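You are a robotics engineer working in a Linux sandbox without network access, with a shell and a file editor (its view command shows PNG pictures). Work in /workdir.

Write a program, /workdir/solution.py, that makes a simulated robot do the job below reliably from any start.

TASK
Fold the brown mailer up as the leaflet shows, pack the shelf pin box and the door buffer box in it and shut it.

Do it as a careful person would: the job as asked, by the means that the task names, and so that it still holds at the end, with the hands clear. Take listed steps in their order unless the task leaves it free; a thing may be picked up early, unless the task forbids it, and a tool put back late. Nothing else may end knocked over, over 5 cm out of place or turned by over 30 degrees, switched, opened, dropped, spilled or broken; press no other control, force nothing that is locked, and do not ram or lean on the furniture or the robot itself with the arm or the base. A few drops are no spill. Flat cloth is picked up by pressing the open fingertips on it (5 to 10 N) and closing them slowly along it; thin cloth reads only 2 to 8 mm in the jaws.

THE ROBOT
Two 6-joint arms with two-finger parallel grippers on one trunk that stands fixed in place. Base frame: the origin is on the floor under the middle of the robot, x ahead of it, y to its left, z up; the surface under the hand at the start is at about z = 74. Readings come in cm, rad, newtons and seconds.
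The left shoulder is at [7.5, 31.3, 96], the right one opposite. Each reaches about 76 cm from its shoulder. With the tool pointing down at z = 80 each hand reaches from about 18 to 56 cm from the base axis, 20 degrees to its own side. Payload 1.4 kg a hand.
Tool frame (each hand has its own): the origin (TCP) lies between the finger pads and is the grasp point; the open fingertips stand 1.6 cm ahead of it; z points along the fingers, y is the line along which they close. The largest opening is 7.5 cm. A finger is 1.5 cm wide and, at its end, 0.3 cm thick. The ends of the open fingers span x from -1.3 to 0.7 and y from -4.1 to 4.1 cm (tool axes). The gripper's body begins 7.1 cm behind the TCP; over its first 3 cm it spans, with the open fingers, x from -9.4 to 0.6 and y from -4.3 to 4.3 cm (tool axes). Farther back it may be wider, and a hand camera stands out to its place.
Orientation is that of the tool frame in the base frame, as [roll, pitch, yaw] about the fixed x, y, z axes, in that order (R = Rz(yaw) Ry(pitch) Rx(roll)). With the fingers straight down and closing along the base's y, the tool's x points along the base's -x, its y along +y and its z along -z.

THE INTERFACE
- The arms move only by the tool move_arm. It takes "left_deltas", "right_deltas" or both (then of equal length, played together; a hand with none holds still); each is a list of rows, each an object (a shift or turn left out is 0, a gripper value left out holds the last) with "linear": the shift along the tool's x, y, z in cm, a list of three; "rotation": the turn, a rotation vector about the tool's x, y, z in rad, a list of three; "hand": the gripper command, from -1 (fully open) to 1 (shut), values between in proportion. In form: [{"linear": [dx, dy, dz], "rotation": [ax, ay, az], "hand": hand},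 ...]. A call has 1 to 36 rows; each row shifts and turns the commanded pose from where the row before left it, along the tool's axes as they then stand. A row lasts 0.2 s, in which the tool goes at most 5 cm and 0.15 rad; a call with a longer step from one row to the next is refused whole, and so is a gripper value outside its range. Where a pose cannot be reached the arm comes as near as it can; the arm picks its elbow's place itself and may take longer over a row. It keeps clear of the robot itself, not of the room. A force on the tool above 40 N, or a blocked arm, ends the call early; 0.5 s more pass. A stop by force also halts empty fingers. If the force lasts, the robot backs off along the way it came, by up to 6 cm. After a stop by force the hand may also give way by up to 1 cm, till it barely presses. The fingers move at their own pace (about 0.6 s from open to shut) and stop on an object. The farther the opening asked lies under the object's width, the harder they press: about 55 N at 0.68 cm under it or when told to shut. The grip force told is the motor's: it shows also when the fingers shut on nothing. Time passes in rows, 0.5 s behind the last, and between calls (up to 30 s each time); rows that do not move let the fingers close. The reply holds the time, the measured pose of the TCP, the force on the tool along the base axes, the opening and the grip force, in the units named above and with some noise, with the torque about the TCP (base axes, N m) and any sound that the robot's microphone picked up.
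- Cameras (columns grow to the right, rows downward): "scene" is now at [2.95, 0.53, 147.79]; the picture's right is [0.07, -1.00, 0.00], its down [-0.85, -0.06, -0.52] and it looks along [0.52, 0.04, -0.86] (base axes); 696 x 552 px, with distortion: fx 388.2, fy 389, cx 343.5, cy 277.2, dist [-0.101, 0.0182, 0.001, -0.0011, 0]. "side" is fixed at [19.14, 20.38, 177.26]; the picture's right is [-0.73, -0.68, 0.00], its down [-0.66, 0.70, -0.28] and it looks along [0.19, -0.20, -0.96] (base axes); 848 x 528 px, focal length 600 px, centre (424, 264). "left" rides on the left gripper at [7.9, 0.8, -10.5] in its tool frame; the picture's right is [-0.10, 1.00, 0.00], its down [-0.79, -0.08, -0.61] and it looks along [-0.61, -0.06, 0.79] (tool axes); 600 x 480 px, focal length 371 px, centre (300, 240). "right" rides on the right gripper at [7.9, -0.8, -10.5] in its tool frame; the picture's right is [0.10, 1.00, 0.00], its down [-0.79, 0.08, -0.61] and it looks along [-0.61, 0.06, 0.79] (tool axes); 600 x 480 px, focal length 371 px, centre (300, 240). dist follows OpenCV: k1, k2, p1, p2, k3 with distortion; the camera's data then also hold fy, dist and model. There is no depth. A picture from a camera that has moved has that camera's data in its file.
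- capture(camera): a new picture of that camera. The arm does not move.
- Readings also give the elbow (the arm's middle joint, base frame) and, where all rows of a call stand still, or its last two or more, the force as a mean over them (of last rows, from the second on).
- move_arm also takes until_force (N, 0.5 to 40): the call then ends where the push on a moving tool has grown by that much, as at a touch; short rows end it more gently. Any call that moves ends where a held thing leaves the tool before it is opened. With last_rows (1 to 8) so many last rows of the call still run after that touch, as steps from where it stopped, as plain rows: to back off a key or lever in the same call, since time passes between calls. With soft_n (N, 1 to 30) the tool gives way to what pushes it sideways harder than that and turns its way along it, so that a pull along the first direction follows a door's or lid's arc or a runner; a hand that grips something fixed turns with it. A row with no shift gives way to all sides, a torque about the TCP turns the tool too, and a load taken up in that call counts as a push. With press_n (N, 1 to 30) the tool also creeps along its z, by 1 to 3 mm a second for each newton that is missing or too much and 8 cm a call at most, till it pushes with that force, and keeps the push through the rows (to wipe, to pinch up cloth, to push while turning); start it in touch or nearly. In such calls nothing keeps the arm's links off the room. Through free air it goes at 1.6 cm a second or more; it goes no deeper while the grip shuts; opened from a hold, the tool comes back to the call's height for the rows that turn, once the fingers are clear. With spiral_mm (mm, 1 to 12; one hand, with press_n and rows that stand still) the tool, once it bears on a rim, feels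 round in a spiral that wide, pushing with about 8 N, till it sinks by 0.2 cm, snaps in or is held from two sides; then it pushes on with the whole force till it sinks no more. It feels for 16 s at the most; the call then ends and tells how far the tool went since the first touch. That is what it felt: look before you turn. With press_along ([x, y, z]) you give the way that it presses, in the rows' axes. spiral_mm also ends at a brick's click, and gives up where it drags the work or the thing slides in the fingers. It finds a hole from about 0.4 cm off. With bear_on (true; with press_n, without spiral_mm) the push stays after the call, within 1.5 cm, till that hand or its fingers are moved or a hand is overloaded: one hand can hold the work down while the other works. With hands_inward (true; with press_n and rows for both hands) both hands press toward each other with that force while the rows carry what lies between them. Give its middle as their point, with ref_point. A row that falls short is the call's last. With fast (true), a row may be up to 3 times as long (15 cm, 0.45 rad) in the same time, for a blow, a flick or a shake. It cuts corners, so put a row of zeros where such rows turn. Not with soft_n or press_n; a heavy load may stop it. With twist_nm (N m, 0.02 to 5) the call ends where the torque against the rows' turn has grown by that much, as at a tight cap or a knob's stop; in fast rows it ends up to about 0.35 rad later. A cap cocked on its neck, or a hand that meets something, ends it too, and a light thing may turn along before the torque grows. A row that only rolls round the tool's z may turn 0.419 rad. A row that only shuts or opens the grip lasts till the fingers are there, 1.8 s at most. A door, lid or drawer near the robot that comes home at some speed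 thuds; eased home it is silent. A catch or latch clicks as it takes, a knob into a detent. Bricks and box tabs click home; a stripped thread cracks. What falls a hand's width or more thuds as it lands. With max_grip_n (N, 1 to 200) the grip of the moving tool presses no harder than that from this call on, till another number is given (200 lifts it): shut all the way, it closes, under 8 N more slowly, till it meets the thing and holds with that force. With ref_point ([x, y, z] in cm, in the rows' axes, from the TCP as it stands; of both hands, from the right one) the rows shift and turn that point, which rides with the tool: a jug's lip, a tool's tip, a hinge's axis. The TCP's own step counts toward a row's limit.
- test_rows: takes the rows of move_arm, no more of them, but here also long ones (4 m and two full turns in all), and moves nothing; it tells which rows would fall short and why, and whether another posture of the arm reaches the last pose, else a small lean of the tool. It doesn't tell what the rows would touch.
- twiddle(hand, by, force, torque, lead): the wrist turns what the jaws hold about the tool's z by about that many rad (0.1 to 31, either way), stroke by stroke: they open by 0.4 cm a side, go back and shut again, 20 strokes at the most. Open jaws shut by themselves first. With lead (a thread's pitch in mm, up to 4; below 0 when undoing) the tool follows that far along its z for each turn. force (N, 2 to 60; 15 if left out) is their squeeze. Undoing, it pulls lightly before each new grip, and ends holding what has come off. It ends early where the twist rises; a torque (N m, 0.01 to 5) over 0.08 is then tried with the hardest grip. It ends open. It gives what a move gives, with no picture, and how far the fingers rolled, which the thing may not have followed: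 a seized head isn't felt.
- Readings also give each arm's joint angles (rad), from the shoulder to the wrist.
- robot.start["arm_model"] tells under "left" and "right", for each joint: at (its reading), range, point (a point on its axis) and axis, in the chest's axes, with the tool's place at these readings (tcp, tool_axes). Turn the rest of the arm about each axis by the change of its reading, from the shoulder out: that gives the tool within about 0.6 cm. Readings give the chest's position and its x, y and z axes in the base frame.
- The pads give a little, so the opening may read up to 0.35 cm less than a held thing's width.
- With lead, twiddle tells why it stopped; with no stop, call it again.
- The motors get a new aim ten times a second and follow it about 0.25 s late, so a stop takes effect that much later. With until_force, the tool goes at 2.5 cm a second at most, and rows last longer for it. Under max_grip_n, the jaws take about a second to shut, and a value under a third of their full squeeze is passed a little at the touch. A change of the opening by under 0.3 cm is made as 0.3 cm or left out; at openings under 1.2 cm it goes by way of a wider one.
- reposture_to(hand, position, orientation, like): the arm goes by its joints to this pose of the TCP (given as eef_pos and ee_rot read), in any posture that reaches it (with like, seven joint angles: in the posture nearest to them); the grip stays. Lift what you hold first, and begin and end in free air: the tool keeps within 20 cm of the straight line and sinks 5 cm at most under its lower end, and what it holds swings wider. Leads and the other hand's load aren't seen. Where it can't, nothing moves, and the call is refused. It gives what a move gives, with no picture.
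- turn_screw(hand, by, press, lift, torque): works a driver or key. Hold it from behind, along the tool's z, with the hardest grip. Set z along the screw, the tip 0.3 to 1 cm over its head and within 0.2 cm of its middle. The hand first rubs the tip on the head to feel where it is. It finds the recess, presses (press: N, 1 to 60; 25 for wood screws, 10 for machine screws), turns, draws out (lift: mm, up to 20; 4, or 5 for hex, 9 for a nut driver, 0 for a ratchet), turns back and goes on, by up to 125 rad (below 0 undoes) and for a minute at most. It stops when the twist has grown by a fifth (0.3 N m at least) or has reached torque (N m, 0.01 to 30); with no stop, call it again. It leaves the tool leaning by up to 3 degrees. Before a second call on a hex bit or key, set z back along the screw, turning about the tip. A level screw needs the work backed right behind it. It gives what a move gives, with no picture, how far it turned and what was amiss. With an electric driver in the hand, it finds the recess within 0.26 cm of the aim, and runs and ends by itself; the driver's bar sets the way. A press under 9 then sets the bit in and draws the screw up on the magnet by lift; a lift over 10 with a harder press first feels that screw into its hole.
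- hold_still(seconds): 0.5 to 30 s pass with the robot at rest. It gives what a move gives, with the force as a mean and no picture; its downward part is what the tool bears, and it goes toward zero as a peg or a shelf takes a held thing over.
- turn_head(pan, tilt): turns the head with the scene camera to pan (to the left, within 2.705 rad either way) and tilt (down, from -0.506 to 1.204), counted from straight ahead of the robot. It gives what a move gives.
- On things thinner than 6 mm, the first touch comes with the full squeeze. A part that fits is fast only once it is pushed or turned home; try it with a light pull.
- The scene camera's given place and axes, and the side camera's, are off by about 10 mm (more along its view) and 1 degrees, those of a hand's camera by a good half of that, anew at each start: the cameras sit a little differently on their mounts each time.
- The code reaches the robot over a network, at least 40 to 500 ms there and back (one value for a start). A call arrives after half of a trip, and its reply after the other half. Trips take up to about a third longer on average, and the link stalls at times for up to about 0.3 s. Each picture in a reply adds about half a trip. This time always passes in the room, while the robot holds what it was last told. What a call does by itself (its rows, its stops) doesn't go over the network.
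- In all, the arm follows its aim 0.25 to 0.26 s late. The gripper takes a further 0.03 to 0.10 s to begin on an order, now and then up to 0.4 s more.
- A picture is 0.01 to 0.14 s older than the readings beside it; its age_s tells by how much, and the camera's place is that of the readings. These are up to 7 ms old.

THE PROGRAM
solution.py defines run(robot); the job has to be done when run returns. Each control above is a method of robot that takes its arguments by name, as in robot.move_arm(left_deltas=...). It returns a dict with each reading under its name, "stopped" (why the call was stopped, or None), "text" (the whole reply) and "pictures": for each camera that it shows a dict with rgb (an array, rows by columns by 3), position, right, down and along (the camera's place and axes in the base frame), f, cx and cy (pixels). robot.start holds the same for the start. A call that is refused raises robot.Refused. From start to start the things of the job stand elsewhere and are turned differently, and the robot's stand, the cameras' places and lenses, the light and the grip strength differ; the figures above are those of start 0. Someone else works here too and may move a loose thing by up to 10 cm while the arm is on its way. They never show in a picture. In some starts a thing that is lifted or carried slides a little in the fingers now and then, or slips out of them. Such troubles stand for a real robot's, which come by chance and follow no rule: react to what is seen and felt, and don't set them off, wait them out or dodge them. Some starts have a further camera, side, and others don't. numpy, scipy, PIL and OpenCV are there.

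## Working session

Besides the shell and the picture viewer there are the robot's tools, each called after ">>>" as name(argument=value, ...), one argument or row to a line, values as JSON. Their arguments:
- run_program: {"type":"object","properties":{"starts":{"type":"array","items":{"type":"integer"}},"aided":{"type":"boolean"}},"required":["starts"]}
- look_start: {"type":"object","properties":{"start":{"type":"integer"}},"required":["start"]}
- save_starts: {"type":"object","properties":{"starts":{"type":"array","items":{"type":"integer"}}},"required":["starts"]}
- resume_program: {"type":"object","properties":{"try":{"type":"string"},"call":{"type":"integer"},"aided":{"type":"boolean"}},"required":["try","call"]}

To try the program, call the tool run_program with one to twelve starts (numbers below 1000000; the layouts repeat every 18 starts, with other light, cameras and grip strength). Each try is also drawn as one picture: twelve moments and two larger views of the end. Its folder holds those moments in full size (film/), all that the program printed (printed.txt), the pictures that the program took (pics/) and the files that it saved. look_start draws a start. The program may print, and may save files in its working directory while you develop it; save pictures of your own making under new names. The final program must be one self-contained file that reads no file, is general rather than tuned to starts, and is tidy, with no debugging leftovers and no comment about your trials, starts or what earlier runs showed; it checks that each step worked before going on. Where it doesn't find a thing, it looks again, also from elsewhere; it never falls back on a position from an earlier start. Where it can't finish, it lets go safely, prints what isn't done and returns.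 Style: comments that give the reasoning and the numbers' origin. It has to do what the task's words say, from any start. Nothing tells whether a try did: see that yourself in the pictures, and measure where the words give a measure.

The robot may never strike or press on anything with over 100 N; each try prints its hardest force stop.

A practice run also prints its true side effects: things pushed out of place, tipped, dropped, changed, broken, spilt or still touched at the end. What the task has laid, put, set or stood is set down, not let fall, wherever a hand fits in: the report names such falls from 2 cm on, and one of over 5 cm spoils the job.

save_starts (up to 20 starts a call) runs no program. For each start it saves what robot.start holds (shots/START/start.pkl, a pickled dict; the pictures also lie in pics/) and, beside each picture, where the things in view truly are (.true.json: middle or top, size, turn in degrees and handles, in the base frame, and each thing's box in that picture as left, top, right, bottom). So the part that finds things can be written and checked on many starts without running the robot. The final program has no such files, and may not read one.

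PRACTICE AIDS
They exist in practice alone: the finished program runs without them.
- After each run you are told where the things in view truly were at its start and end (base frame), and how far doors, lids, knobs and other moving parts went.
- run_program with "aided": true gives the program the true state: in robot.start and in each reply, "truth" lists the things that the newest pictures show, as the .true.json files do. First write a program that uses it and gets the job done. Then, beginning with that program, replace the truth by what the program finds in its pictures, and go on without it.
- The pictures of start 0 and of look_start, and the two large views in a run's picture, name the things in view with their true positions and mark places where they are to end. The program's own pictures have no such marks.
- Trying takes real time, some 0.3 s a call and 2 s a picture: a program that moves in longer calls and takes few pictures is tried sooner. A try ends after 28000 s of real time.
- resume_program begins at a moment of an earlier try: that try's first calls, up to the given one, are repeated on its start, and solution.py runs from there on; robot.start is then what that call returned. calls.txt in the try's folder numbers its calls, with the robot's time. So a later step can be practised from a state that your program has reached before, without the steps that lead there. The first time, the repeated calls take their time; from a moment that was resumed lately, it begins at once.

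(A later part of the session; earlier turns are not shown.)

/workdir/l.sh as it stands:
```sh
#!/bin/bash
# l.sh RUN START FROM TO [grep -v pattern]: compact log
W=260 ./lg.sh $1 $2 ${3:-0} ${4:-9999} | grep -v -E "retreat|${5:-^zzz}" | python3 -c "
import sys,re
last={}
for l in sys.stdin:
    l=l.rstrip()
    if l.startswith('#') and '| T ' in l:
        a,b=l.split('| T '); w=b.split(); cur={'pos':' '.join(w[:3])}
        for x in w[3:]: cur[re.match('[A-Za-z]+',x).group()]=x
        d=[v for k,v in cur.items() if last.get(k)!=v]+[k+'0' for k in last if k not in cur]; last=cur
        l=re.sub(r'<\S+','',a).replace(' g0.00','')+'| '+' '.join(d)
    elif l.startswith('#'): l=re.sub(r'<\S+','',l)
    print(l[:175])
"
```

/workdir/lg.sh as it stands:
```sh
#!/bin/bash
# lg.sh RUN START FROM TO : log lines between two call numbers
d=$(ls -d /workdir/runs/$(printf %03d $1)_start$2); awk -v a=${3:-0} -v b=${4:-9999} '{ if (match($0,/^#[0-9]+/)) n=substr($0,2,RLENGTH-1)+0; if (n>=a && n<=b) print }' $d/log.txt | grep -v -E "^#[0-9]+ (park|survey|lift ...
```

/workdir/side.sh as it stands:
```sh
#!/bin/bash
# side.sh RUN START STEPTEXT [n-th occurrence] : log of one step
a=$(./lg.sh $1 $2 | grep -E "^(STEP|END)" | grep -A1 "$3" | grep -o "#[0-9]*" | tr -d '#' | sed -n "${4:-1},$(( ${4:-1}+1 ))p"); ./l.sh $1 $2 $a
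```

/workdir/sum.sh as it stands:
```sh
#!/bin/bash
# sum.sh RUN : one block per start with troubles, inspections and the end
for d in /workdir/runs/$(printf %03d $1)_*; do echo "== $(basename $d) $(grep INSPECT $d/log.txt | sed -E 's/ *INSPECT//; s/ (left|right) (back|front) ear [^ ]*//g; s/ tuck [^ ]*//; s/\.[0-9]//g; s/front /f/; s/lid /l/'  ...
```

>>> run_program(
  starts=[180,181,182,183,184,185,186,187,188],
  aided=true,
)

```text
start 180: the program ran to its end; ended at 1132 s after 391 calls; force stops 0; side effects: none; picture: runs/074_start180/film.png
truly, at the start (base frame, cm): brown mailer middle [31.7, 6.2, 74.1], turned -125.0 degrees; shelf pin box middle [38.4, 38.9, 74.9], turned 140.0 degrees; brown mailer inside top [32.0, 6.0, 74.3], turned -125.0 degrees; door buffer box middle [43.2, -28.3, 74.9], turned 30.0 degrees; brown mailer right back ear middle [31.9, -10.4, 74.1], turned to 0.0 degrees (shut 90.0, open 0.0); brown mailer right outer wall middle [23.7, -5.3, 74.1], turned to 0.0 degrees (shut 90.0, open 0.0); brown mailer right wall top middle [21.7, -8.2, 74.1], turned to 0.0 degrees (shut 90.0, open 0.0); brown mailer right lid wing middle [40.9, -14.9, 74.1], turned to 0.0 degrees (shut 90.0, open 0.0); brown mailer right inner wall middle [19.7, -11.0, 74.1], turned to 0.0 degrees (shut 90.0, open 0.0); brown mailer back wall middle [39.7, 0.6, 74.1], turned to -0.0 degrees (shut 90.0, open 0.0); brown mailer lid middle [47.7, -4.9, 74.1], turned to -0.0 degrees (shut 90.0, open 0.0); brown mailer left front ear middle [31.5, 22.8, 74.1], turned to -0.0 degrees (shut 90.0, open 0.0); brown mailer front wall middle [23.7, 11.8, 74.1], turned to 0.0 degrees (shut 90.0, open 0.0); brown mailer left outer wall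 middle [39.7, 17.7, 74.1], turned to 0.0 degrees (shut 90.0, open 0.0); brown mailer right front ear middle [16.0, 0.6, 74.1], turned to -0.0 degrees (shut 90.0, open 0.0); brown mailer left wall top middle [41.7, 20.5, 74.1], turned to 0.0 degrees (shut 90.0, open 0.0)
truly, at the end (base frame, cm): brown mailer middle [42.6, -1.7, 74.1], turned -90.0 degrees; shelf pin box middle [42.6, 2.8, 75.2], turned 89.0 degrees; brown mailer inside top [43.0, -1.7, 74.3], turned -90.0 degrees; door buffer box middle [42.6, -6.0, 75.2], turned 89.0 degrees
truly, parts that move: brown mailer right back ear turns from 90 (shut) to 0 (open) degrees: 0 at the start, -12.8 to 148.8 on the way, 89.6 at the end; brown mailer right outer wall turns from 90 (shut) to 0 (open) degrees: 0 at the start, 0 to 90.4 on the way, 89.6 at the end; brown mailer right wall top turns from 90 (shut) to 0 (open) degrees: 0 at the start, -0.1 to 99.4 on the way, 90.4 at the end; brown mailer right lid wing turns from 90 (shut) to 0 (open) degrees: 0 at the start, 0 to 172 on the way, 99.4 at the end; brown mailer right inner wall turns from 90 (shut) to 0 (open) degrees: 0 at the start, 0 to 105.2 on the way, 88.9 at the end; brown mailer back wall turns from 90 (shut) to 0 (open) degrees: -0 at the start, -0 to 141 on the way, 90.9 at the end; brown mailer lid turns from 90 (shut) to 0 (open) degrees: -0 at the start, -76.4 to 91.1 on the way, 91.1 at the end; brown mailer left front ear turns from 90 (shut) to 0 (open) degrees: -0 at the start, -23 to 160.9 on the way, 89.6 at the end

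start 181: the program ran to its end; ended at 1109 s after 439 calls; force stops 1, the hardest at 40 N; side effects: none; picture: runs/074_start181/film.png
truly, at the start (base frame, cm): brown mailer middle [28.6, 3.6, 74.1], turned -65.0 degrees; shelf pin box middle [39.4, 36.8, 74.9], turned -160.0 degrees; brown mailer inside top [28.9, 3.8, 74.3], turned -65.0 degrees; door buffer box middle [43.1, -24.3, 74.9], turned 171.0 degrees; brown mailer left back ear middle [31.5, 19.9, 74.1], turned to 0.0 degrees (shut 90.0, open 0.0); brown mailer left outer wall middle [22.6, 16.3, 74.1], turned to 0.0 degrees (shut 90.0, open 0.0); brown mailer left wall top middle [21.1, 19.4, 74.1], turned to 0.0 degrees (shut 90.0, open 0.0); brown mailer left inner wall middle [19.6, 22.5, 74.1], turned to 0.0 degrees (shut 90.0, open 0.0); brown mailer back wall middle [37.4, 7.8, 74.1], turned to -0.0 degrees (shut 90.0, open 0.0); brown mailer left lid wing middle [41.1, 22.9, 74.1], turned to 0.0 degrees (shut 90.0, open 0.0); brown mailer lid middle [46.1, 11.9, 74.1], turned to -0.0 degrees (shut 90.0, open 0.0); brown mailer front wall middle [19.7, -0.6, 74.1], turned to 0.0 degrees (shut 90.0, open 0.0); brown mailer right inner wall middle [37.5, -15.3, 74.1], turned to 0.0 degrees (shut 90.0, open 0.0); brown mailer right front ear middle [25.6, -12.7, 74.1], turned to -0.0 degrees (shut 90.0, open 0.0); brown mailer right back ear middle [43.1, -4.4, 74.1], turned to 0.0 degrees (shut 90.0, open 0.0); brown mailer tuck flap middle [54.5, 15.9, 74.1], turned to -0.0 degrees (shut 90.0, open 0.0)
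truly, at the end (base frame, cm): brown mailer middle [40.8, 0.5, 74.1], turned -88.0 degrees; shelf pin box middle [40.7, 5.0, 75.2], turned 92.0 degrees; brown mailer inside top [41.2, 0.5, 74.3], turned -88.0 degrees; door buffer box middle [40.7, -3.6, 75.2], turned -88.0 degrees; brown mailer left wall top middle [40.4, 11.0, 80.5], turned to 90.3 degrees (shut 90.0, open 0.0)
truly, parts that move: brown mailer left back ear turns from 90 (shut) to 0 (open) degrees: 0 at the start, -12.7 to 155.9 on the way, 89.6 at the end; brown mailer left outer wall turns from 90 (shut) to 0 (open) degrees: 0 at the start, 0 to 90.4 on the way, 89.6 at the end; brown mailer left wall top turns from 90 (shut) to 0 (open) degrees: 0 at the start, -0.1 to 99.1 on the way, 90.3 at the end; brown mailer left inner wall turns from 90 (shut) to 0 (open) degrees: 0 at the start, 0 to 102.6 on the way, 89 at the end; brown mailer back wall turns from 90 (shut) to 0 (open) degrees: -0 at the start, -0 to 140.9 on the way, 91 at the end; brown mailer left lid wing turns from 90 (shut) to 0 (open) degrees: 0 at the start, 0 to 172 on the way, 98.9 at the end; brown mailer lid turns from 90 (shut) to 0 (open) degrees: -0 at the start, -76 to 90.8 on the way, 90.8 at the end; brown mailer front wall turns from 90 (shut) to 0 (open) degrees: 0 at the start, 0 to 144.4 on the way, 89.4 at the end
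Trouble while trying to fold in the right ears: stopped in row 6 (right hand): the force on the tool passed its limit at 40 N (the readings are from after the stop); the commanded pose is now the measured one
Trouble while trying to fold in the right ears: an ear on the right sprang back

start 182: the program ran to its end; ended at 1187 s after 400 calls; force stops 0; side effects: none; picture: runs/074_start182/film.png
truly, at the start (base frame, cm): brown mailer middle [31.2, -2.2, 74.1], turned -110.0 degrees; shelf pin box middle [52.4, 49.0, 74.9], turned -168.0 degrees; brown mailer inside top [31.6, -2.3, 74.3], turned -110.0 degrees; door buffer box middle [55.1, -27.5, 74.9], turned -85.0 degrees; brown mailer left inner wall middle [38.3, 17.5, 74.1], turned to 0.0 degrees (shut 90.0, open 0.0); brown mailer left wall top middle [37.1, 14.3, 74.1], turned to 0.0 degrees (shut 90.0, open 0.0); brown mailer right outer wall middle [26.5, -15.4, 74.1], turned to 0.0 degrees (shut 90.0, open 0.0); brown mailer left outer wall middle [35.9, 11.0, 74.1], turned to 0.0 degrees (shut 90.0, open 0.0); brown mailer right back ear middle [35.8, -18.2, 74.1], turned to 0.0 degrees (shut 90.0, open 0.0); brown mailer back wall middle [40.5, -5.5, 74.1], turned to -0.0 degrees (shut 90.0, open 0.0); brown mailer left front ear middle [26.6, 13.7, 74.1], turned to -0.0 degrees (shut 90.0, open 0.0); brown mailer right wall top middle [25.3, -18.7, 74.1], turned to 0.0 degrees (shut 90.0, open 0.0); brown mailer right inner wall middle [24.2, -21.9, 74.1], turned to 0.0 degrees (shut 90.0, open 0.0); brown mailer right front ear middle [17.6, -11.7, 74.1], turned to -0.0 degrees (shut 90.0, open 0.0); brown mailer front wall middle [22.0, 1.1, 74.1], turned to 0.0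 degrees (shut 90.0, open 0.0); brown mailer left back ear middle [44.9, 7.2, 74.1], turned to 0.0 degrees (shut 90.0, open 0.0)
truly, at the end (base frame, cm): brown mailer middle [42.2, -0.5, 74.1], turned -85.0 degrees; shelf pin box middle [41.6, 3.1, 75.2], turned 94.0 degrees; brown mailer inside top [42.6, -0.5, 74.3], turned -85.0 degrees; door buffer box middle [42.2, -5.1, 75.2], turned 95.0 degrees; brown mailer left wall top middle [41.2, 10.0, 80.4], turned to 93.5 degrees (shut 90.0, open 0.0); brown mailer left front ear middle [37.6, 9.6, 77.2], turned to 89.6 degrees (shut 90.0, open 0.0)
truly, parts that move: brown mailer left inner wall turns from 90 (shut) to 0 (open) degrees: 0 at the start, 0 to 109.1 on the way, 85.8 at the end; brown mailer left wall top turns from 90 (shut) to 0 (open) degrees: 0 at the start, -0.1 to 99.1 on the way, 93.5 at the end; brown mailer right outer wall turns from 90 (shut) to 0 (open) degrees: 0 at the start, 0 to 90.4 on the way, 89.6 at the end; brown mailer left outer wall turns from 90 (shut) to 0 (open) degrees: 0 at the start, 0 to 90.5 on the way, 89.6 at the end; brown mailer right back ear turns from 90 (shut) to 0 (open) degrees: 0 at the start, -11.8 to 148.1 on the way, 89.6 at the end; brown mailer back wall turns from 90 (shut) to 0 (open) degrees: -0 at the start, -0 to 140.5 on the way, 91 at the end; brown mailer left front ear turns from 90 (shut) to 0 (open) degrees: -0 at the start, -26 to 162.7 on the way, 89.6 at the end; brown mailer right wall top turns from 90 (shut) to 0 (open) degrees: 0 at the start, -0.1 to 98.8 on the way, 89.8 at the end

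start 183: the program ran to its end; ended at 1146 s after 400 calls; force stops 0; side effects: none; picture: runs/074_start183/film.png
truly, at the start (base frame, cm): brown mailer middle [44.5, 13.1, 74.1], turned -78.0 degrees; shelf pin box middle [53.0, 47.8, 74.9], turned 116.0 degrees; brown mailer inside top [44.9, 13.2, 74.3], turned -78.0 degrees; door buffer box middle [44.9, -29.7, 74.9], turned -117.0 degrees; brown mailer left front ear middle [32.3, 24.3, 74.1], turned to -0.0 degrees (shut 90.0, open 0.0); brown mailer left outer wall middle [41.6, 26.8, 74.1], turned to 0.0 degrees (shut 90.0, open 0.0); brown mailer left wall top middle [40.9, 30.2, 74.1], turned to 0.0 degrees (shut 90.0, open 0.0); brown mailer front wall middle [35.0, 11.1, 74.1], turned to 0.0 degrees (shut 90.0, open 0.0); brown mailer left inner wall middle [40.2, 33.6, 74.1], turned to 0.0 degrees (shut 90.0, open 0.0); brown mailer left back ear middle [51.2, 28.3, 74.1], turned to 0.0 degrees (shut 90.0, open 0.0); brown mailer back wall middle [54.2, 15.2, 74.1], turned to -0.0 degrees (shut 90.0, open 0.0); brown mailer right front ear middle [37.9, -2.1, 74.1], turned to -0.0 degrees (shut 90.0, open 0.0); brown mailer right outer wall middle [47.5, -0.6, 74.1], turned to 0.0 degrees (shut 90.0, open 0.0); brown mailer left lid wing middle [61.2, 29.0, 74.1], turned to 0.0 degrees (shut 90.0, open 0.0); brown mailer right wall top middle [48.2, -4.0, 74.1], turned to 0.0 degrees (shut 90.0, open 0.0); brown mailer lid middle [63.6, 17.2, 74.1], turned to -0.0 degrees (shut 90.0, open 0.0)
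truly, at the end (base frame, cm): brown mailer middle [42.6, 0.5, 74.1], turned -88.0 degrees; shelf pin box middle [42.5, 4.6, 75.2], turned 91.0 degrees; door buffer box middle [42.9, -3.9, 75.2], turned -88.0 degrees; brown mailer left wall top middle [42.2, 11.0, 80.4], turned to 90.5 degrees (shut 90.0, open 0.0); brown mailer left front ear middle [38.5, 10.9, 77.2], turned to 89.6 degrees (shut 90.0, open 0.0)
truly, parts that move: brown mailer left front ear turns from 90 (shut) to 0 (open) degrees: -0 at the start, -17.7 to 157.9 on the way, 89.6 at the end; brown mailer left outer wall turns from 90 (shut) to 0 (open) degrees: 0 at the start, 0 to 90.5 on the way, 89.6 at the end; brown mailer left wall top turns from 90 (shut) to 0 (open) degrees: 0 at the start, -0.1 to 99.2 on the way, 90.5 at the end; brown mailer front wall turns from 90 (shut) to 0 (open) degrees: 0 at the start, 0 to 142.6 on the way, 89.3 at the end; brown mailer left inner wall turns from 90 (shut) to 0 (open) degrees: 0 at the start, 0 to 105.5 on the way, 88.9 at the end; brown mailer left back ear turns from 90 (shut) to 0 (open) degrees: 0 at the start, -16.6 to 157.9 on the way, 89.6 at the end; brown mailer back wall turns from 90 (shut) to 0 (open) degrees: -0 at the start, -0 to 142.3 on the way, 91 at the end; brown mailer right front ear turns from 90 (shut) to 0 (open) degrees: -0 at the start, -17.7 to 148.8 on the way, 89.6 at the end

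start 184: the program ran to its end; ended at 1282 s after 443 calls; force stops 1, the hardest at 48 N; side effects: none; picture: runs/074_start184/film.png
truly, at the start (base frame, cm): brown mailer middle [30.3, -1.3, 74.1], turned -91.0 degrees; shelf pin box middle [39.8, 30.0, 74.9], turned -76.0 degrees; brown mailer inside top [30.7, -1.3, 74.3], turned -91.0 degrees; door buffer box middle [21.1, -36.4, 74.9], turned 23.0 degrees; brown mailer right outer wall middle [29.9, -15.3, 74.1], turned to 0.0 degrees (shut 90.0, open 0.0); brown mailer right wall top middle [29.8, -18.8, 74.1], turned to 0.0 degrees (shut 90.0, open 0.0); brown mailer right inner wall middle [29.7, -22.2, 74.1], turned to 0.0 degrees (shut 90.0, open 0.0); brown mailer right front ear middle [20.3, -14.5, 74.1], turned to -0.0 degrees (shut 90.0, open 0.0); brown mailer right back ear middle [39.6, -15.0, 74.1], turned to 0.0 degrees (shut 90.0, open 0.0); brown mailer left outer wall middle [30.6, 12.7, 74.1], turned to 0.0 degrees (shut 90.0, open 0.0); brown mailer left front ear middle [20.9, 12.4, 74.1], turned to -0.0 degrees (shut 90.0, open 0.0); brown mailer left wall top middle [30.7, 16.2, 74.1], turned to 0.0 degrees (shut 90.0, open 0.0); brown mailer front wall middle [20.5, -1.0, 74.1], turned to 0.0 degrees (shut 90.0, open 0.0); brown mailer left inner wall middle [30.8, 19.6, 74.1], turned to 0.0 degrees (shut 90.0, open 0.0); brown mailer left back ear middle [40.3, 12.0, 74.1], turned to 0.0 degrees (shut 90.0, open 0.0); brown mailer back wall middle [40.1, -1.5, 74.1], turned to -0.0 degrees (shut 90.0, open 0.0)
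truly, at the end (base frame, cm): brown mailer middle [41.7, 0.1, 74.1], turned -85.0 degrees; shelf pin box middle [41.5, 4.4, 75.2], turned -86.0 degrees; brown mailer inside top [42.1, 0.2, 74.3], turned -85.0 degrees; door buffer box middle [41.6, -4.3, 75.2], turned 94.0 degrees; brown mailer left wall top middle [40.9, 10.6, 80.5], turned to 89.5 degrees (shut 90.0, open 0.0)
truly, parts that move: brown mailer right outer wall turns from 90 (shut) to 0 (open) degrees: 0 at the start, 0 to 90.4 on the way, 89.6 at the end; brown mailer right wall top turns from 90 (shut) to 0 (open) degrees: 0 at the start, -0.1 to 98.8 on the way, 89.2 at the end; brown mailer right inner wall turns from 90 (shut) to 0 (open) degrees: 0 at the start, 0 to 109.5 on the way, 90.2 at the end; brown mailer right front ear turns from 90 (shut) to 0 (open) degrees: -0 at the start, -25.6 to 153.4 on the way, 89.6 at the end; brown mailer right back ear turns from 90 (shut) to 0 (open) degrees: 0 at the start, -19.9 to 153 on the way, 89.6 at the end; brown mailer left outer wall turns from 90 (shut) to 0 (open) degrees: 0 at the start, 0 to 90.4 on the way, 89.6 at the end; brown mailer left front ear turns from 90 (shut) to 0 (open) degrees: -0 at the start, -25.6 to 157.1 on the way, 89.6 at the end; brown mailer left wall top turns from 90 (shut) to 0 (open) degrees: 0 at the start, -0.1 to 98.5 on the way, 89.5 at the end
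Trouble while trying to fold in the right ears: stopped in row 3 (right hand): the force on the tool passed its limit at 48 N (the readings are from after the stop); the commanded pose is now the measured one
Trouble while trying to fold in the right ears: an ear on the right sprang back

start 185: the program ran to its end; ended at 1115 s after 408 calls; force stops 0; side effects: none; picture: runs/074_start185/film.png
truly, at the start (base frame, cm): brown mailer middle [35.8, 5.3, 74.1], turned -87.0 degrees; shelf pin box middle [39.7, 41.1, 74.9], turned -25.0 degrees; brown mailer inside top [36.2, 5.3, 74.3], turned -87.0 degrees; door buffer box middle [41.5, -30.8, 74.9], turned -19.0 degrees; brown mailer left wall top middle [35.0, 22.7, 74.1], turned to 0.0 degrees (shut 90.0, open 0.0); brown mailer left outer wall middle [35.1, 19.3, 74.1], turned to 0.0 degrees (shut 90.0, open 0.0); brown mailer left inner wall middle [34.8, 26.2, 74.1], turned to 0.0 degrees (shut 90.0, open 0.0); brown mailer right front ear middle [26.7, -8.6, 74.1], turned to -0.0 degrees (shut 90.0, open 0.0); brown mailer right outer wall middle [36.4, -8.7, 74.1], turned to 0.0 degrees (shut 90.0, open 0.0); brown mailer right wall top middle [36.6, -12.2, 74.1], turned to 0.0 degrees (shut 90.0, open 0.0); brown mailer right inner wall middle [36.7, -15.6, 74.1], turned to 0.0 degrees (shut 90.0, open 0.0); brown mailer left back ear middle [44.8, 19.2, 74.1], turned to 0.0 degrees (shut 90.0, open 0.0); brown mailer left front ear middle [25.5, 18.3, 74.1], turned to -0.0 degrees (shut 90.0, open 0.0); brown mailer right back ear middle [46.0, -7.8, 74.1], turned to 0.0 degrees (shut 90.0, open 0.0); brown mailer front wall middle [26.0, 4.8, 74.1], turned to 0.0 degrees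 (shut 90.0, open 0.0); brown mailer back wall middle [45.6, 5.7, 74.1], turned to -0.0 degrees (shut 90.0, open 0.0)
truly, at the end (base frame, cm): brown mailer middle [40.6, 0.3, 74.1], turned -84.0 degrees; shelf pin box middle [40.4, 4.3, 75.2], turned -85.0 degrees; door buffer box middle [40.9, -4.3, 75.2], turned 96.0 degrees
truly, parts that move: brown mailer left wall top turns from 90 (shut) to 0 (open) degrees: 0 at the start, -0.1 to 98.5 on the way, 91 at the end; brown mailer left outer wall turns from 90 (shut) to 0 (open) degrees: 0 at the start, 0 to 90.4 on the way, 89.6 at the end; brown mailer left inner wall turns from 90 (shut) to 0 (open) degrees: 0 at the start, 0 to 109.1 on the way, 88.4 at the end; brown mailer right front ear turns from 90 (shut) to 0 (open) degrees: -0 at the start, -22.8 to 148.2 on the way, 89.6 at the end; brown mailer right outer wall turns from 90 (shut) to 0 (open) degrees: 0 at the start, 0 to 90.4 on the way, 89.6 at the end; brown mailer right wall top turns from 90 (shut) to 0 (open) degrees: 0 at the start, -0.1 to 97.7 on the way, 88.9 at the end; brown mailer right inner wall turns from 90 (shut) to 0 (open) degrees: 0 at the start, 0 to 105.9 on the way, 90.5 at the end; brown mailer left back ear turns from 90 (shut) to 0 (open) degrees: 0 at the start, -9.7 to 157.2 on the way, 89.6 at the end
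Trouble while trying to shut the lid: the lid doesn't stay down

start 186: the program ran to its end; ended at 1174 s after 447 calls; force stops 0; side effects: none; picture: runs/074_start186/film.png
truly, at the start (base frame, cm): brown mailer middle [43.3, -4.9, 74.1], turned 108.0 degrees; shelf pin box middle [27.4, 28.9, 74.9], turned 1.0 degrees; brown mailer inside top [42.9, -5.0, 74.3], turned 108.0 degrees; door buffer box middle [62.9, -28.6, 74.9], turned -90.0 degrees; brown mailer right back ear middle [29.9, 4.9, 74.1], turned to 0.0 degrees (shut 90.0, open 0.0); brown mailer right wall top middle [37.9, 11.7, 74.1], turned to 0.0 degrees (shut 90.0, open 0.0); brown mailer right outer wall middle [39.0, 8.4, 74.1], turned to 0.0 degrees (shut 90.0, open 0.0); brown mailer right inner wall middle [36.8, 15.0, 74.1], turned to 0.0 degrees (shut 90.0, open 0.0); brown mailer right lid wing middle [20.9, 0.5, 74.1], turned to 0.0 degrees (shut 90.0, open 0.0); brown mailer right front ear middle [48.3, 10.9, 74.1], turned to -0.0 degrees (shut 90.0, open 0.0); brown mailer back wall middle [34.0, -7.9, 74.1], turned to -0.0 degrees (shut 90.0, open 0.0); brown mailer lid middle [24.8, -10.9, 74.1], turned to 0.0 degrees (shut 90.0, open 0.0); brown mailer front wall middle [52.6, -1.8, 74.1], turned to 0.0 degrees (shut 90.0, open 0.0); brown mailer tuck flap middle [16.0, -13.8, 74.1], turned to -0.0 degrees (shut 90.0, open 0.0); brown mailer left lid wing middle [28.4, -22.4, 74.1], turned to 0.0 degrees (shut 90.0, open 0.0); brown mailer left back ear middle [38.3, -20.7, 74.1], turned to 0.0 degrees (shut 90.0, open 0.0)
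truly, at the end (base frame, cm): brown mailer middle [42.4, -0.6, 74.1], turned -91.0 degrees; shelf pin box middle [42.6, 3.9, 75.2], turned -91.0 degrees; brown mailer inside top [42.8, -0.6, 74.3], turned -91.0 degrees; door buffer box middle [41.7, -5.0, 75.2], turned 88.0 degrees
truly, parts that move: brown mailer right back ear turns from 90 (shut) to 0 (open) degrees: 0 at the start, -4 to 149.3 on the way, 89.6 at the end; brown mailer right wall top turns from 90 (shut) to 0 (open) degrees: 0 at the start, -0.1 to 99.2 on the way, 90.4 at the end; brown mailer right outer wall turns from 90 (shut) to 0 (open) degrees: 0 at the start, 0 to 90.4 on the way, 89.6 at the end; brown mailer right inner wall turns from 90 (shut) to 0 (open) degrees: 0 at the start, 0 to 105.8 on the way, 88.9 at the end; brown mailer right lid wing turns from 90 (shut) to 0 (open) degrees: 0 at the start, 0 to 172 on the way, 99.2 at the end; brown mailer right front ear turns from 90 (shut) to 0 (open) degrees: -0 at the start, -20.7 to 155.2 on the way, 89.6 at the end; brown mailer back wall turns from 90 (shut) to 0 (open) degrees: -0 at the start, -0.2 to 136.6 on the way, 90.8 at the end; brown mailer lid turns from 90 (shut) to 0 (open) degrees: 0 at the start, -75 to 91.2 on the way, 91.2 at the end

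start 187: the program ran to its end; ended at 1138 s after 413 calls; force stops 0; side effects: none; picture: runs/074_start187/film.png
truly, at the start (base frame, cm): brown mailer middle [27.5, -1.4, 74.1], turned -115.0 degrees; shelf pin box middle [29.2, 27.7, 74.9], turned -56.0 degrees; brown mailer inside top [27.9, -1.6, 74.3], turned -115.0 degrees; door buffer box middle [51.0, -36.2, 74.9], turned -132.0 degrees; brown mailer right back ear middle [30.6, -17.7, 74.1], turned to 0.0 degrees (shut 90.0, open 0.0); brown mailer right outer wall middle [21.6, -14.1, 74.1], turned to 0.0 degrees (shut 90.0, open 0.0); brown mailer back wall middle [36.4, -5.6, 74.1], turned to -0.0 degrees (shut 90.0, open 0.0); brown mailer right wall top middle [20.2, -17.3, 74.1], turned to 0.0 degrees (shut 90.0, open 0.0); brown mailer right lid wing middle [40.2, -20.6, 74.1], turned to 0.0 degrees (shut 90.0, open 0.0); brown mailer right inner wall middle [18.7, -20.4, 74.1], turned to 0.0 degrees (shut 90.0, open 0.0); brown mailer lid middle [45.1, -9.6, 74.1], turned to -0.0 degrees (shut 90.0, open 0.0); brown mailer right front ear middle [13.1, -9.6, 74.1], turned to -0.0 degrees (shut 90.0, open 0.0); brown mailer left front ear middle [24.4, 14.9, 74.1], turned to -0.0 degrees (shut 90.0, open 0.0); brown mailer left outer wall middle [33.4, 11.3, 74.1], turned to 0.0 degrees (shut 90.0, open 0.0); brown mailer front wall middle [18.6, 2.7, 74.1], turned to 0.0 degrees (shut 90.0, open 0.0); brown mailer left wall top middle [34.8, 14.4, 74.1], turned to 0.0 degrees (shut 90.0, open 0.0)
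truly, at the end (base frame, cm): brown mailer middle [42.1, 0.5, 74.1], turned -80.0 degrees; shelf pin box middle [41.3, 4.3, 75.2], turned -81.0 degrees; brown mailer inside top [42.5, 0.5, 74.3], turned -80.0 degrees; door buffer box middle [42.9, -4.2, 75.2], turned -80.0 degrees
truly, parts that move: brown mailer right back ear turns from 90 (shut) to 0 (open) degrees: 0 at the start, -8.7 to 152.5 on the way, 89.6 at the end; brown mailer right outer wall turns from 90 (shut) to 0 (open) degrees: 0 at the start, 0 to 90.4 on the way, 89.6 at the end; brown mailer back wall turns from 90 (shut) to 0 (open) degrees: -0 at the start, -0 to 139.1 on the way, 91 at the end; brown mailer right wall top turns from 90 (shut) to 0 (open) degrees: 0 at the start, -0.1 to 98.5 on the way, 89.6 at the end; brown mailer right lid wing turns from 90 (shut) to 0 (open) degrees: 0 at the start, 0 to 172 on the way, 99.2 at the end; brown mailer right inner wall turns from 90 (shut) to 0 (open) degrees: 0 at the start, 0 to 105 on the way, 89.7 at the end; brown mailer lid turns from 90 (shut) to 0 (open) degrees: -0 at the start, -75.7 to 91.1 on the way, 91.1 at the end; brown mailer right front ear turns from 90 (shut) to 0 (open) degrees: -0 at the start, -27.9 to 148.4 on the way, 89.6 at the end
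Trouble while trying to move the two small boxes out of the way: the fingertip missed the door buffer box

start 188: the program ran to its end; ended at 1174 s after 392 calls; force stops 0; side effects: none; picture: runs/074_start188/film.png
truly, at the start (base frame, cm): brown mailer middle [41.6, 3.2, 74.1], turned -67.0 degrees; shelf pin box middle [49.6, 35.2, 74.9], turned 164.0 degrees; brown mailer inside top [41.9, 3.3, 74.3], turned -67.0 degrees; door buffer box middle [36.0, -30.4, 74.9], turned 176.0 degrees; brown mailer front wall middle [32.6, -0.7, 74.1], turned to 0.0 degrees (shut 90.0, open 0.0); brown mailer right front ear middle [37.9, -13.0, 74.1], turned to -0.0 degrees (shut 90.0, open 0.0); brown mailer left front ear middle [27.4, 11.8, 74.1], turned to -0.0 degrees (shut 90.0, open 0.0); brown mailer right outer wall middle [47.0, -9.7, 74.1], turned to 0.0 degrees (shut 90.0, open 0.0); brown mailer right wall top middle [48.4, -13.0, 74.1], turned to 0.0 degrees (shut 90.0, open 0.0); brown mailer right inner wall middle [49.7, -16.1, 74.1], turned to 0.0 degrees (shut 90.0, open 0.0); brown mailer left outer wall middle [36.1, 16.0, 74.1], turned to 0.0 degrees (shut 90.0, open 0.0); brown mailer back wall middle [50.6, 7.0, 74.1], turned to -0.0 degrees (shut 90.0, open 0.0); brown mailer left inner wall middle [33.4, 22.4, 74.1], turned to 0.0 degrees (shut 90.0, open 0.0); brown mailer left wall top middle [34.8, 19.3, 74.1], turned to 0.0 degrees (shut 90.0, open 0.0); brown mailer right back ear middle [55.7, -5.5, 74.1], turned to 0.0 degrees (shut 90.0, open 0.0); brown mailer left back ear middle [45.2, 19.3, 74.1], turned to 0.0 degrees (shut 90.0, open 0.0)
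truly, at the end (base frame, cm): brown mailer middle [40.5, 1.1, 74.1], turned -79.0 degrees; shelf pin box middle [39.9, 5.4, 75.2], turned 100.0 degrees; brown mailer inside top [40.9, 1.2, 74.3], turned -79.0 degrees; door buffer box middle [41.4, -3.4, 75.2], turned -79.0 degrees; brown mailer left wall top middle [38.4, 11.4, 80.5], turned to 90.4 degrees (shut 90.0, open 0.0)
truly, parts that move: brown mailer front wall turns from 90 (shut) to 0 (open) degrees: 0 at the start, 0 to 146 on the way, 89.4 at the end; brown mailer right front ear turns from 90 (shut) to 0 (open) degrees: -0 at the start, -26.8 to 149.6 on the way, 89.6 at the end; brown mailer left front ear turns from 90 (shut) to 0 (open) degrees: -0 at the start, -26.8 to 161 on the way, 89.6 at the end; brown mailer right outer wall turns from 90 (shut) to 0 (open) degrees: 0 at the start, 0 to 90.4 on the way, 89.6 at the end; brown mailer right wall top turns from 90 (shut) to 0 (open) degrees: 0 at the start, -0.1 to 97.9 on the way, 89.2 at the end; brown mailer right inner wall turns from 90 (shut) to 0 (open) degrees: 0 at the start, 0 to 109.1 on the way, 90.1 at the end; brown mailer left outer wall turns from 90 (shut) to 0 (open) degrees: 0 at the start, 0 to 90.4 on the way, 89.6 at the end; brown mailer back wall turns from 90 (shut) to 0 (open) degrees: -0 at the start, -0 to 145.5 on the way, 91 at the end
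```

```bash
cd /workdir && ./sum.sh 74
```

```text
== 074_start180  f87(86) f73(73) f72(74) f86(86) l53(52) l74(73) l89(91)
END [] #391 t1132 T 42.6 -1.7 -90 f90 b91 l91 t88 E90,90,90,90 L90,92,87 R90,90,89 W100,99 s[42.6, 2.8, 75.2]89 d[42.6, -6.0, 75.2]89
== 074_start181  f85(86) f75(74) f73(74) f72(74) f85(86) l53(52) l71(70) l88(90)
   TEXT 136 stopped in row 6 (right hand): the force on the tool passed its limit at 40 N (the readings are from after the stop); the commanded pose is now the measured one
Trouble while trying to fold in the right ears: stopped in row 6 (right hand): the force on the tool passed its limit at 40 N (the readings are from after the stop); the commanded pose is now the measured one
Trouble while trying to fold in the right ears: an ear on the right sprang back
END [] #439 t1109 T 40.8 0.5 -88 f89 b91 l91 t89 E90,90,90,90 L90,90,89 R90,91,88 W99,98 s[40.7, 5.0, 75.2]92 d[40.7, -3.6, 75.2]-88
== 074_start182  f88(86) f75(74) f74(75) f86(85) l53(52) l71(70) l88(91)
   TEXT 358 the left forearm leant on something, up to 4 N
END [] #400 t1187 T 42.2 -0.5 -85 f89 b91 l91 t89 E90,90,90,90 L90,94,86 R90,90,90 W100,100 s[41.6, 3.1, 75.2]94 d[42.2, -5.1, 75.2]95
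== 074_start183  f86(85) f75(74) f71(73) f86(85) l52(51) l71(70) l91(89)
END [] #400 t1146 T 42.6 0.5 -88 f89 b91 l90 t90 E90,90,90,90 L90,90,89 R90,90,89 W100,100 s[42.5, 4.6, 75.2]91 d[42.9, -3.9, 75.2]-88
== 074_start184  f87(86) f76(76) f75(76) f73(74) f86(86) l53(52) l70(69) l88(91)
   TEXT 140 stopped in row 3 (right hand): the force on the tool passed its limit at 48 N (the readings are from after the stop); the commanded pose is now the measured one
Trouble while trying to fold in the right ears: stopped in row 3 (right hand): the force on the tool passed its limit at 48 N (the readings are from after the stop); the commanded pose is now the measured one
Trouble while trying to fold in the right ears: an ear on the right sprang back
END [] #443 t1282 T 41.7 0.1 -85 f90 b91 l91 t88 E90,90,90,90 L90,90,90 R90,89,90 W100,100 s[41.5, 4.4, 75.2]-86 d[41.6, -4.3, 75.2]94
== 074_start185  f87(86) f74(73) f73(74) f87(86) l51(50) l68(67) l81(81) l81(81) l82(81)
Trouble while trying to shut the lid: the lid doesn't stay down
END [] #408 t1115 T 40.6 0.3 -84 f89 b90 l82 t96 E90,90,90,90 L90,91,88 R90,89,90 W100,104 s[40.4, 4.3, 75.2]-85 d[40.9, -4.3, 75.2]96
== 074_start186  f83(85) f72(74) f73(71) f85(86) l53(53) l70(71) l89(91)
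END [] #447 t1174 T 42.4 -0.6 -91 f90 b91 l91 t88 E90,90,90,90 L90,90,89 R90,90,89 W99,99 s[42.6, 3.9, 75.2]-91 d[41.7, -5.0, 75.2]88
== 074_start187  f88(87) f77(77) f75(76) f86(86) l54(53) l74(73) l89(91)
Trouble while trying to move the two small boxes out of the way: the fingertip missed the door buffer box
END [] #413 t1138 T 42.1 0.5 -80 f89 b91 l91 t88 E90,90,90,90 L90,94,85 R90,90,90 W100,99 s[41.3, 4.3, 75.2]-81 d[42.9, -4.2, 75.2]-80
== 074_start188  f87(87) f74(74) f73(74) f86(85) l54(53) l74(73) l88(91)
END [] #392 t1174 T 40.5 1.1 -79 f89 b91 l91 t88 E90,90,90,90 L90,90,89 R90,89,90 W100,100 s[39.9, 5.4, 75.2]100 d[41.4, -3.4, 75.2]-79
```

```bash
cd /workdir && ./side.sh 74 181 "right ears" 1 | cut -c1-140; ./side.sh 74 181 "right ears" 2 | cut -c1-140 | grep -v press; ./side.sh 74 184 "right ears" 1 | cut -c1-140 | grep -v press;  ./side.sh 74 185 "shut the lid" 1 | cut -c1-150
```

```text
#123 wait 0.5 | 41.0 1.3 -92 f86 b72 l-41 E-10,-1,-10,-1 W0,19
STEP fold in the right ears #123 t320 T 41.0 1.3 -92 f86 b72 l-41 E-10,-1,-10,-1 W0,19 s[35.0, 40.3, 74.9]-158 d[37.3, -39.9, 74.9]165
  LOOK 41.5 1.1 -94 f86 b74 l-45 E-10,-10,-10,-10 W0,18 | T 41.0 1.3 -92 f86 b72 l-41 E-10,-1,-10,-1 W0,19
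#126 press l -3.1,-2.5,9.4 e-0.1,0.0,0.1 F-3,-4,1 | 
#127 press l -2.9,-2.4,1.7 e0.1,0.1,0.2 F-1,-2,2 | 
#128 press l -2.8,-2.4,0.4 e0.2,0.1,0.1 F-1,0,25 | 
#129 sweep_ear r 19.4,10.6,11.3 e-0.3,-0.4,-0.1 F0,-2,1 | 
#130 sweep_ear r 14.2,10.6,3.3 e-0.5,-0.3,-0.0 F0,2,-1 | 
#131 sweep_ear r 9.7,10.2,4.7 e3.0,4.4,0.7 F15,1,8 | 41.2 2.2 -89 l-50 E-10,-1,-10,14 W0,22
#132 wait 10 | 
#133 sweep_ear r 11.8,4.8,5.0 e-1.1,0.6,0.5 F-7,4,-2 | 39.4 1.4 -99 b89 l-63 E-10,-1,-10,17 W0,18
#134 sweep_ear r 15.9,3.9,10.1 e-0.1,-0.4,-0.3 F-2,2,-2 | 39.3 1.3 -100 b74 E-10,-1,-10,7
#135 sweep_ear r 19.4,-10.3,9.2 e-0.3,-0.2,-0.2 F0,4,-0 | 
   TEXT 136 stopped in row 6 (right hand): the force on the tool passed its limit at 40 N (the readings are from after the stop); the comman
#137 recover l -3.0,-3.9,0.2 e-0.0,-1.4,-0.1 F-2,-1,28 | f85
#137 sweep_ear r 16.1,-10.4,1.3 e0.0,-0.0,-0.0 F0,-1,1 | 
Trouble while trying to fold in the right ears: stopped in row 6 (right hand): the force on the tool passed its limit at 40 N (the readings 
#148 wait 0.5 | 39.2 1.5 -100 l-46
STEP fold in the right ears #148 t381 T 39.2 1.5 -100 f85 b74 l-46 E-10,-1,-10,7 W0,18 s[35.0, 40.3, 74.9]-158 d[37.3, -39.9, 74.9]165
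  LOOK 39.7 1.3 -101 f86 b75 l-49 E-10,-10,-10,90 W0,18 | T 39.2 1.5 -100 f85 b74 l-46 E-10,-1,-10,7 W0,18
#148 wait 0.5 | 39.2 1.5 -100 f85 b74 l-46 E-10,-1,-10,7 W0,18
STEP fold in the right ears #148 t381 T 39.2 1.5 -100 f85 b74 l-46 E-10,-1,-10,7 W0,18 s[35.0, 40.3, 74.9]-158 d[37.3, -39.9, 74.9]165
  LOOK 39.7 1.3 -101 f86 b75 l-49 E-10,-10,-10,90 W0,18 | T 39.2 1.5 -100 f85 b74 l-46 E-10,-1,-10,7 W0,18
#153 slide l -19.0,-6.3,0.3 e-0.2,0.5,-0.0 F-6,4,14 r 21.4,9.5,0.0 e0.5,0.2,-0.0 F3,-9,11 | 40.3 0.4 -91
#154 slide l -18.9,-6.2,0.3 e-0.1,0.5,-0.0 F-0,-0,14 r 21.0,9.8,0.1 e0.2,0.5,0.0 F0,4,10 | 40.3 0.3 -91
  LOOK 40.7 0.2 -92 f86 b73 l-49 E-10,-10,-10,90 W0,18 | T 40.3 0.3 -91 f85 b74 l-46 E-10,-1,-10,7 W0,18
#161 sweep_ear r 19.8,-10.1,9.4 e0.1,-0.0,0.0 F0,2,2 | 
#162 sweep_ear r 14.7,-10.2,1.5 e-0.0,-0.1,0.1 F2,-2,3 | 
#163 sweep_ear r 6.9,-5.3,3.8 e-0.1,-0.8,-0.1 F-1,4,-2 | f75 E-10,-1,153,7
#164 wait 10 | 40.2 0.3 -91
#165 sweep_ear r 12.8,-3.4,2.2 e-0.1,-0.1,-0.1 F-1,3,-3 | E-10,-1,91,7
#166 sweep_ear r 15.9,-3.4,8.1 e0.0,-0.1,-0.2 F-1,0,-3 | 
  LOOK 40.7 0.1 -92 f86 b73 l-49 E-10,-10,90,90 W0,18 | T 40.2 0.3 -91 f75 b71 l-46 E-10,-1,91,7 W0,18
#170 inspect l -45.3,-20.0,24.9 e-0.1,0.2,-0.1 F-1,1,-1 g7.48 | 
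#171 inspect r 11.0,-0.0,15.3 e-0.0,-0.0,0.3 F4,-5,-0 g7.48 | 
  INSPECT front 75.4(74.6) right back ear 3.0(7.2) right front ear 89.2(91.0)
Trouble while trying to fold in the right ears: an ear on the right sprang back
#176 wait 0.5 | 
STEP fold in the right ears #176 t448 T 40.2 0.3 -91 f75 b71 l-46 E-10,-1,91,7 W0,18 s[35.0, 40.3, 74.9]-158 d[37.3, -39.9, 74.9]165
  LOOK 40.7 0.1 -92 f75 b73 l-49 E-10,-10,89,3 W0,18 | T 40.2 0.3 -91 f75 b71 l-46 E-10,-1,91,7 W0,18
#126 wait 0.5 | 42.3 -0.4 -91 f87 b73 l-41 E-12,-8,-12,-8 W0,19
STEP fold in the right ears #126 t385 T 42.3 -0.4 -91 f87 b73 l-41 E-12,-8,-12,-8 W0,19 s[37.7, 40.8, 74.9]-73 d[35.8, -40.6, 74.9]14
  LOOK 41.1 -0.3 -91 f88 b74 l-44 E-10,-10,-10,-10 W0,18 | T 42.3 -0.4 -91 f87 b73 l-41 E-12,-8,-12,-8 W0,19
#132 sweep_ear r 19.7,10.9,11.4 e0.0,-0.0,0.1 F-1,-1,2 | 
#133 sweep_ear r 14.4,10.4,3.1 e-0.3,-0.5,-0.2 F1,2,1 | 
#134 sweep_ear r 9.6,10.2,4.8 e2.9,4.4,0.8 F14,0,8 | 42.6 0.4 -87 b74 l-51 E-12,-8,-12,14 W0,21
#135 wait 10 | 42.6 0.5 -87
#136 sweep_ear r 11.8,4.7,5.1 e-1.1,0.5,0.7 F-6,6,-4 | 40.8 -0.4 -97 b90 l-62 E-12,-8,-12,18 W0,16
#137 sweep_ear r 16.0,3.9,10.1 e0.0,-0.3,-0.3 F-0,5,-1 | b76 E-12,-8,-12,7
#138 sweep_ear r 19.8,-10.0,9.3 e0.1,-0.0,-0.1 F1,3,-0 | 
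#139 sweep_ear r 16.0,-11.8,0.3 e1.3,-1.8,-1.1 F21,-11,25 | 40.9 -0.3 -97 f76 b75 E-12,-8,-18,7
   TEXT 140 stopped in row 3 (right hand): the force on the tool passed its limit at 48 N (the readings are from after the stop); the comman
#141 recover l -3.5,-3.9,-0.1 e-0.5,-1.4,-0.4 F-3,-1,29 | f77
#141 sweep_ear r 15.9,-11.5,0.5 e0.0,-0.0,-0.0 F4,-1,8 | 
Trouble while trying to fold in the right ears: stopped in row 3 (right hand): the force on the tool passed its limit at 48 N (the readings 
#152 wait 0.5 | 40.8 -0.1 -97 l-48 E-12,-8,-12,7
STEP fold in the right ears #152 t457 T 40.8 -0.1 -97 f77 b75 l-48 E-12,-8,-12,7 W0,16 s[37.7, 40.8, 74.9]-73 d[35.8, -40.6, 74.9]14
  LOOK 39.6 0.1 -97 f88 b75 l-50 E-10,-10,-10,90 W0,18 | T 40.8 -0.1 -97 f77 b75 l-48 E-12,-8,-12,7 W0,16
#356 wait 0.5 | 40.9 0.8 -92 f90 b91 l2 t54 E90,90,90,90 L90,91,88 R90,89,90 W100,100
STEP shut the lid #356 t964 T 40.9 0.8 -92 f90 b91 l2 t54 E90,90,90,90 L90,91,88 R90,89,90 W100,100 s[40.9, 4.8, 75.2]-91 d[40.5, -3.9, 75.2]88
  LOOK 41.8 0.5 -92 f90 b90 l4 t55 E90,90,90,90 L90,90,90 R90,90,90 W98,98 | T 40.9 0.8 -92 f90 b91 l2 t54 E90,90,90,90 L90,91,88 R90,89,90 W100,100
#359 lower_lid r 0.1,5.3,25.1 e0.1,-0.4,0.4 F6,-5,-4 g3.37 | 
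#360 lower_lid r 0.4,5.4,21.3 e0.4,-0.2,0.6 F-3,4,3 g3.37 | l4 t63
#362 lower_lid r 0.3,-6.4,8.5 e0.3,-0.1,0.9 F1,2,3 g3.37 | l80 t54
#363 wait 20 | 
#364 lower_lid r 0.3,-3.7,18.4 e0.3,-0.5,0.2 F1,-0,-3 g3.37 | 40.9 0.8 -91 l50
  LOOK 41.7 0.5 -92 f90 b90 l52 t55 E90,90,90,90 L90,90,90 R90,90,90 W98,98 | T 40.9 0.8 -91 f90 b91 l50 t54 E90,90,90,90 L90,91,88 R90,89,90 W100,100
#367 inspect l -44.6,-21.2,25.1 e0.1,0.1,0.1 F0,-1,-2 g7.51 | 
#368 inspect r 17.4,-0.5,20.2 e0.4,-0.5,0.2 F2,-5,-2 g7.51 | 
  INSPECT lid 51.9(50.5) tuck 55.9(54.4)
#370 tuck_in r 1.2,-3.1,19.4 e0.6,-0.2,0.3 F-2,2,1 g5.99 | 
#371 tuck_in r 1.0,-5.6,12.3 e0.4,-0.5,0.7 F0,-0,2 g5.99 | l61
#372 tuck_in l -2.2,8.2,10.8 e-0.2,-0.2,0.3 F0,2,1 | 
#373 tuck_in l -0.1,7.6,4.6 e-0.1,0.4,0.1 F0,7,-2 | t55
#374 tuck_in r 2.4,-2.9,9.2 e1.8,0.0,0.4 F1,-5,3 g6.03 l 0.2,6.8,5.0 e0.2,-0.4,0.5 F-1,9,4 | 40.5 0.2 -84 l67 t115
#375 tuck_in r 1.2,-4.8,9.4 e0.6,-0.3,0.3 F1,-0,-2 g5.99 l -0.1,8.0,4.8 e-0.1,0.1,0.3 F-1,-8,1 | 40.6 0.3 -84 l68 t103
  LOOK 41.4 0.0 -84 f90 b90 l73 t102 E90,90,90,90 L90,90,90 R90,90,90 W98,98 | T 40.6 0.3 -84 f90 b91 l68 t103 E90,90,90,90 L90,91,88 R90,89,90 W100,1
#379 inspect l -47.9,-14.8,25.2 e-0.3,-0.0,0.2 F1,-2,-1 g7.51 | 
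#380 inspect r 17.4,-0.8,19.9 e0.4,-0.8,-0.1 F2,-6,-2 g7.51 | 
  INSPECT lid 68.4(67.6) tuck 97.5(102.6)
#382 shut_lid r 0.1,-5.1,15.3 e0.1,-0.6,0.4 F-1,2,-0 | 
#383 shut_lid r 0.6,-5.5,8.2 e0.6,-1.0,1.3 F2,-2,26 | f89 l81 t97 W100,101
#385 wait 5 | b90 W100,102
  LOOK 41.5 0.1 -84 f90 b90 l90 t90 E90,90,90,90 L90,90,90 R90,90,90 W98,98 | T 40.6 0.3 -84 f89 b90 l81 t97 E90,90,90,90 L90,91,88 R90,89,90 W100,102
#388 inspect l -47.9,-14.9,25.2 e-0.3,-0.0,0.2 F1,-1,-1 g7.51 | 
#389 inspect r 17.5,-0.9,20.4 e0.5,-0.9,0.4 F2,-5,-2 g7.51 | 
  INSPECT lid 81.6(81.1) tuck 102.6(96.9)
Trouble while trying to shut the lid: the lid doesn't stay down
#393 wait 0.5 | 
STEP shut the lid #393 t1082 T 40.6 0.3 -84 f89 b90 l81 t97 E90,90,90,90 L90,91,88 R90,89,90 W100,102 s[40.3, 4.3, 75.2]-85 d[40.9, -4.5, 75.2]96
  LOOK 41.4 0.1 -84 f90 b90 l82 t103 E90,90,90,90 L90,90,90 R90,90,90 W98,98 | T 40.6 0.3 -84 f89 b90 l81 t97 E90,90,90,90 L90,91,88 R90,89,90 W100,10
```

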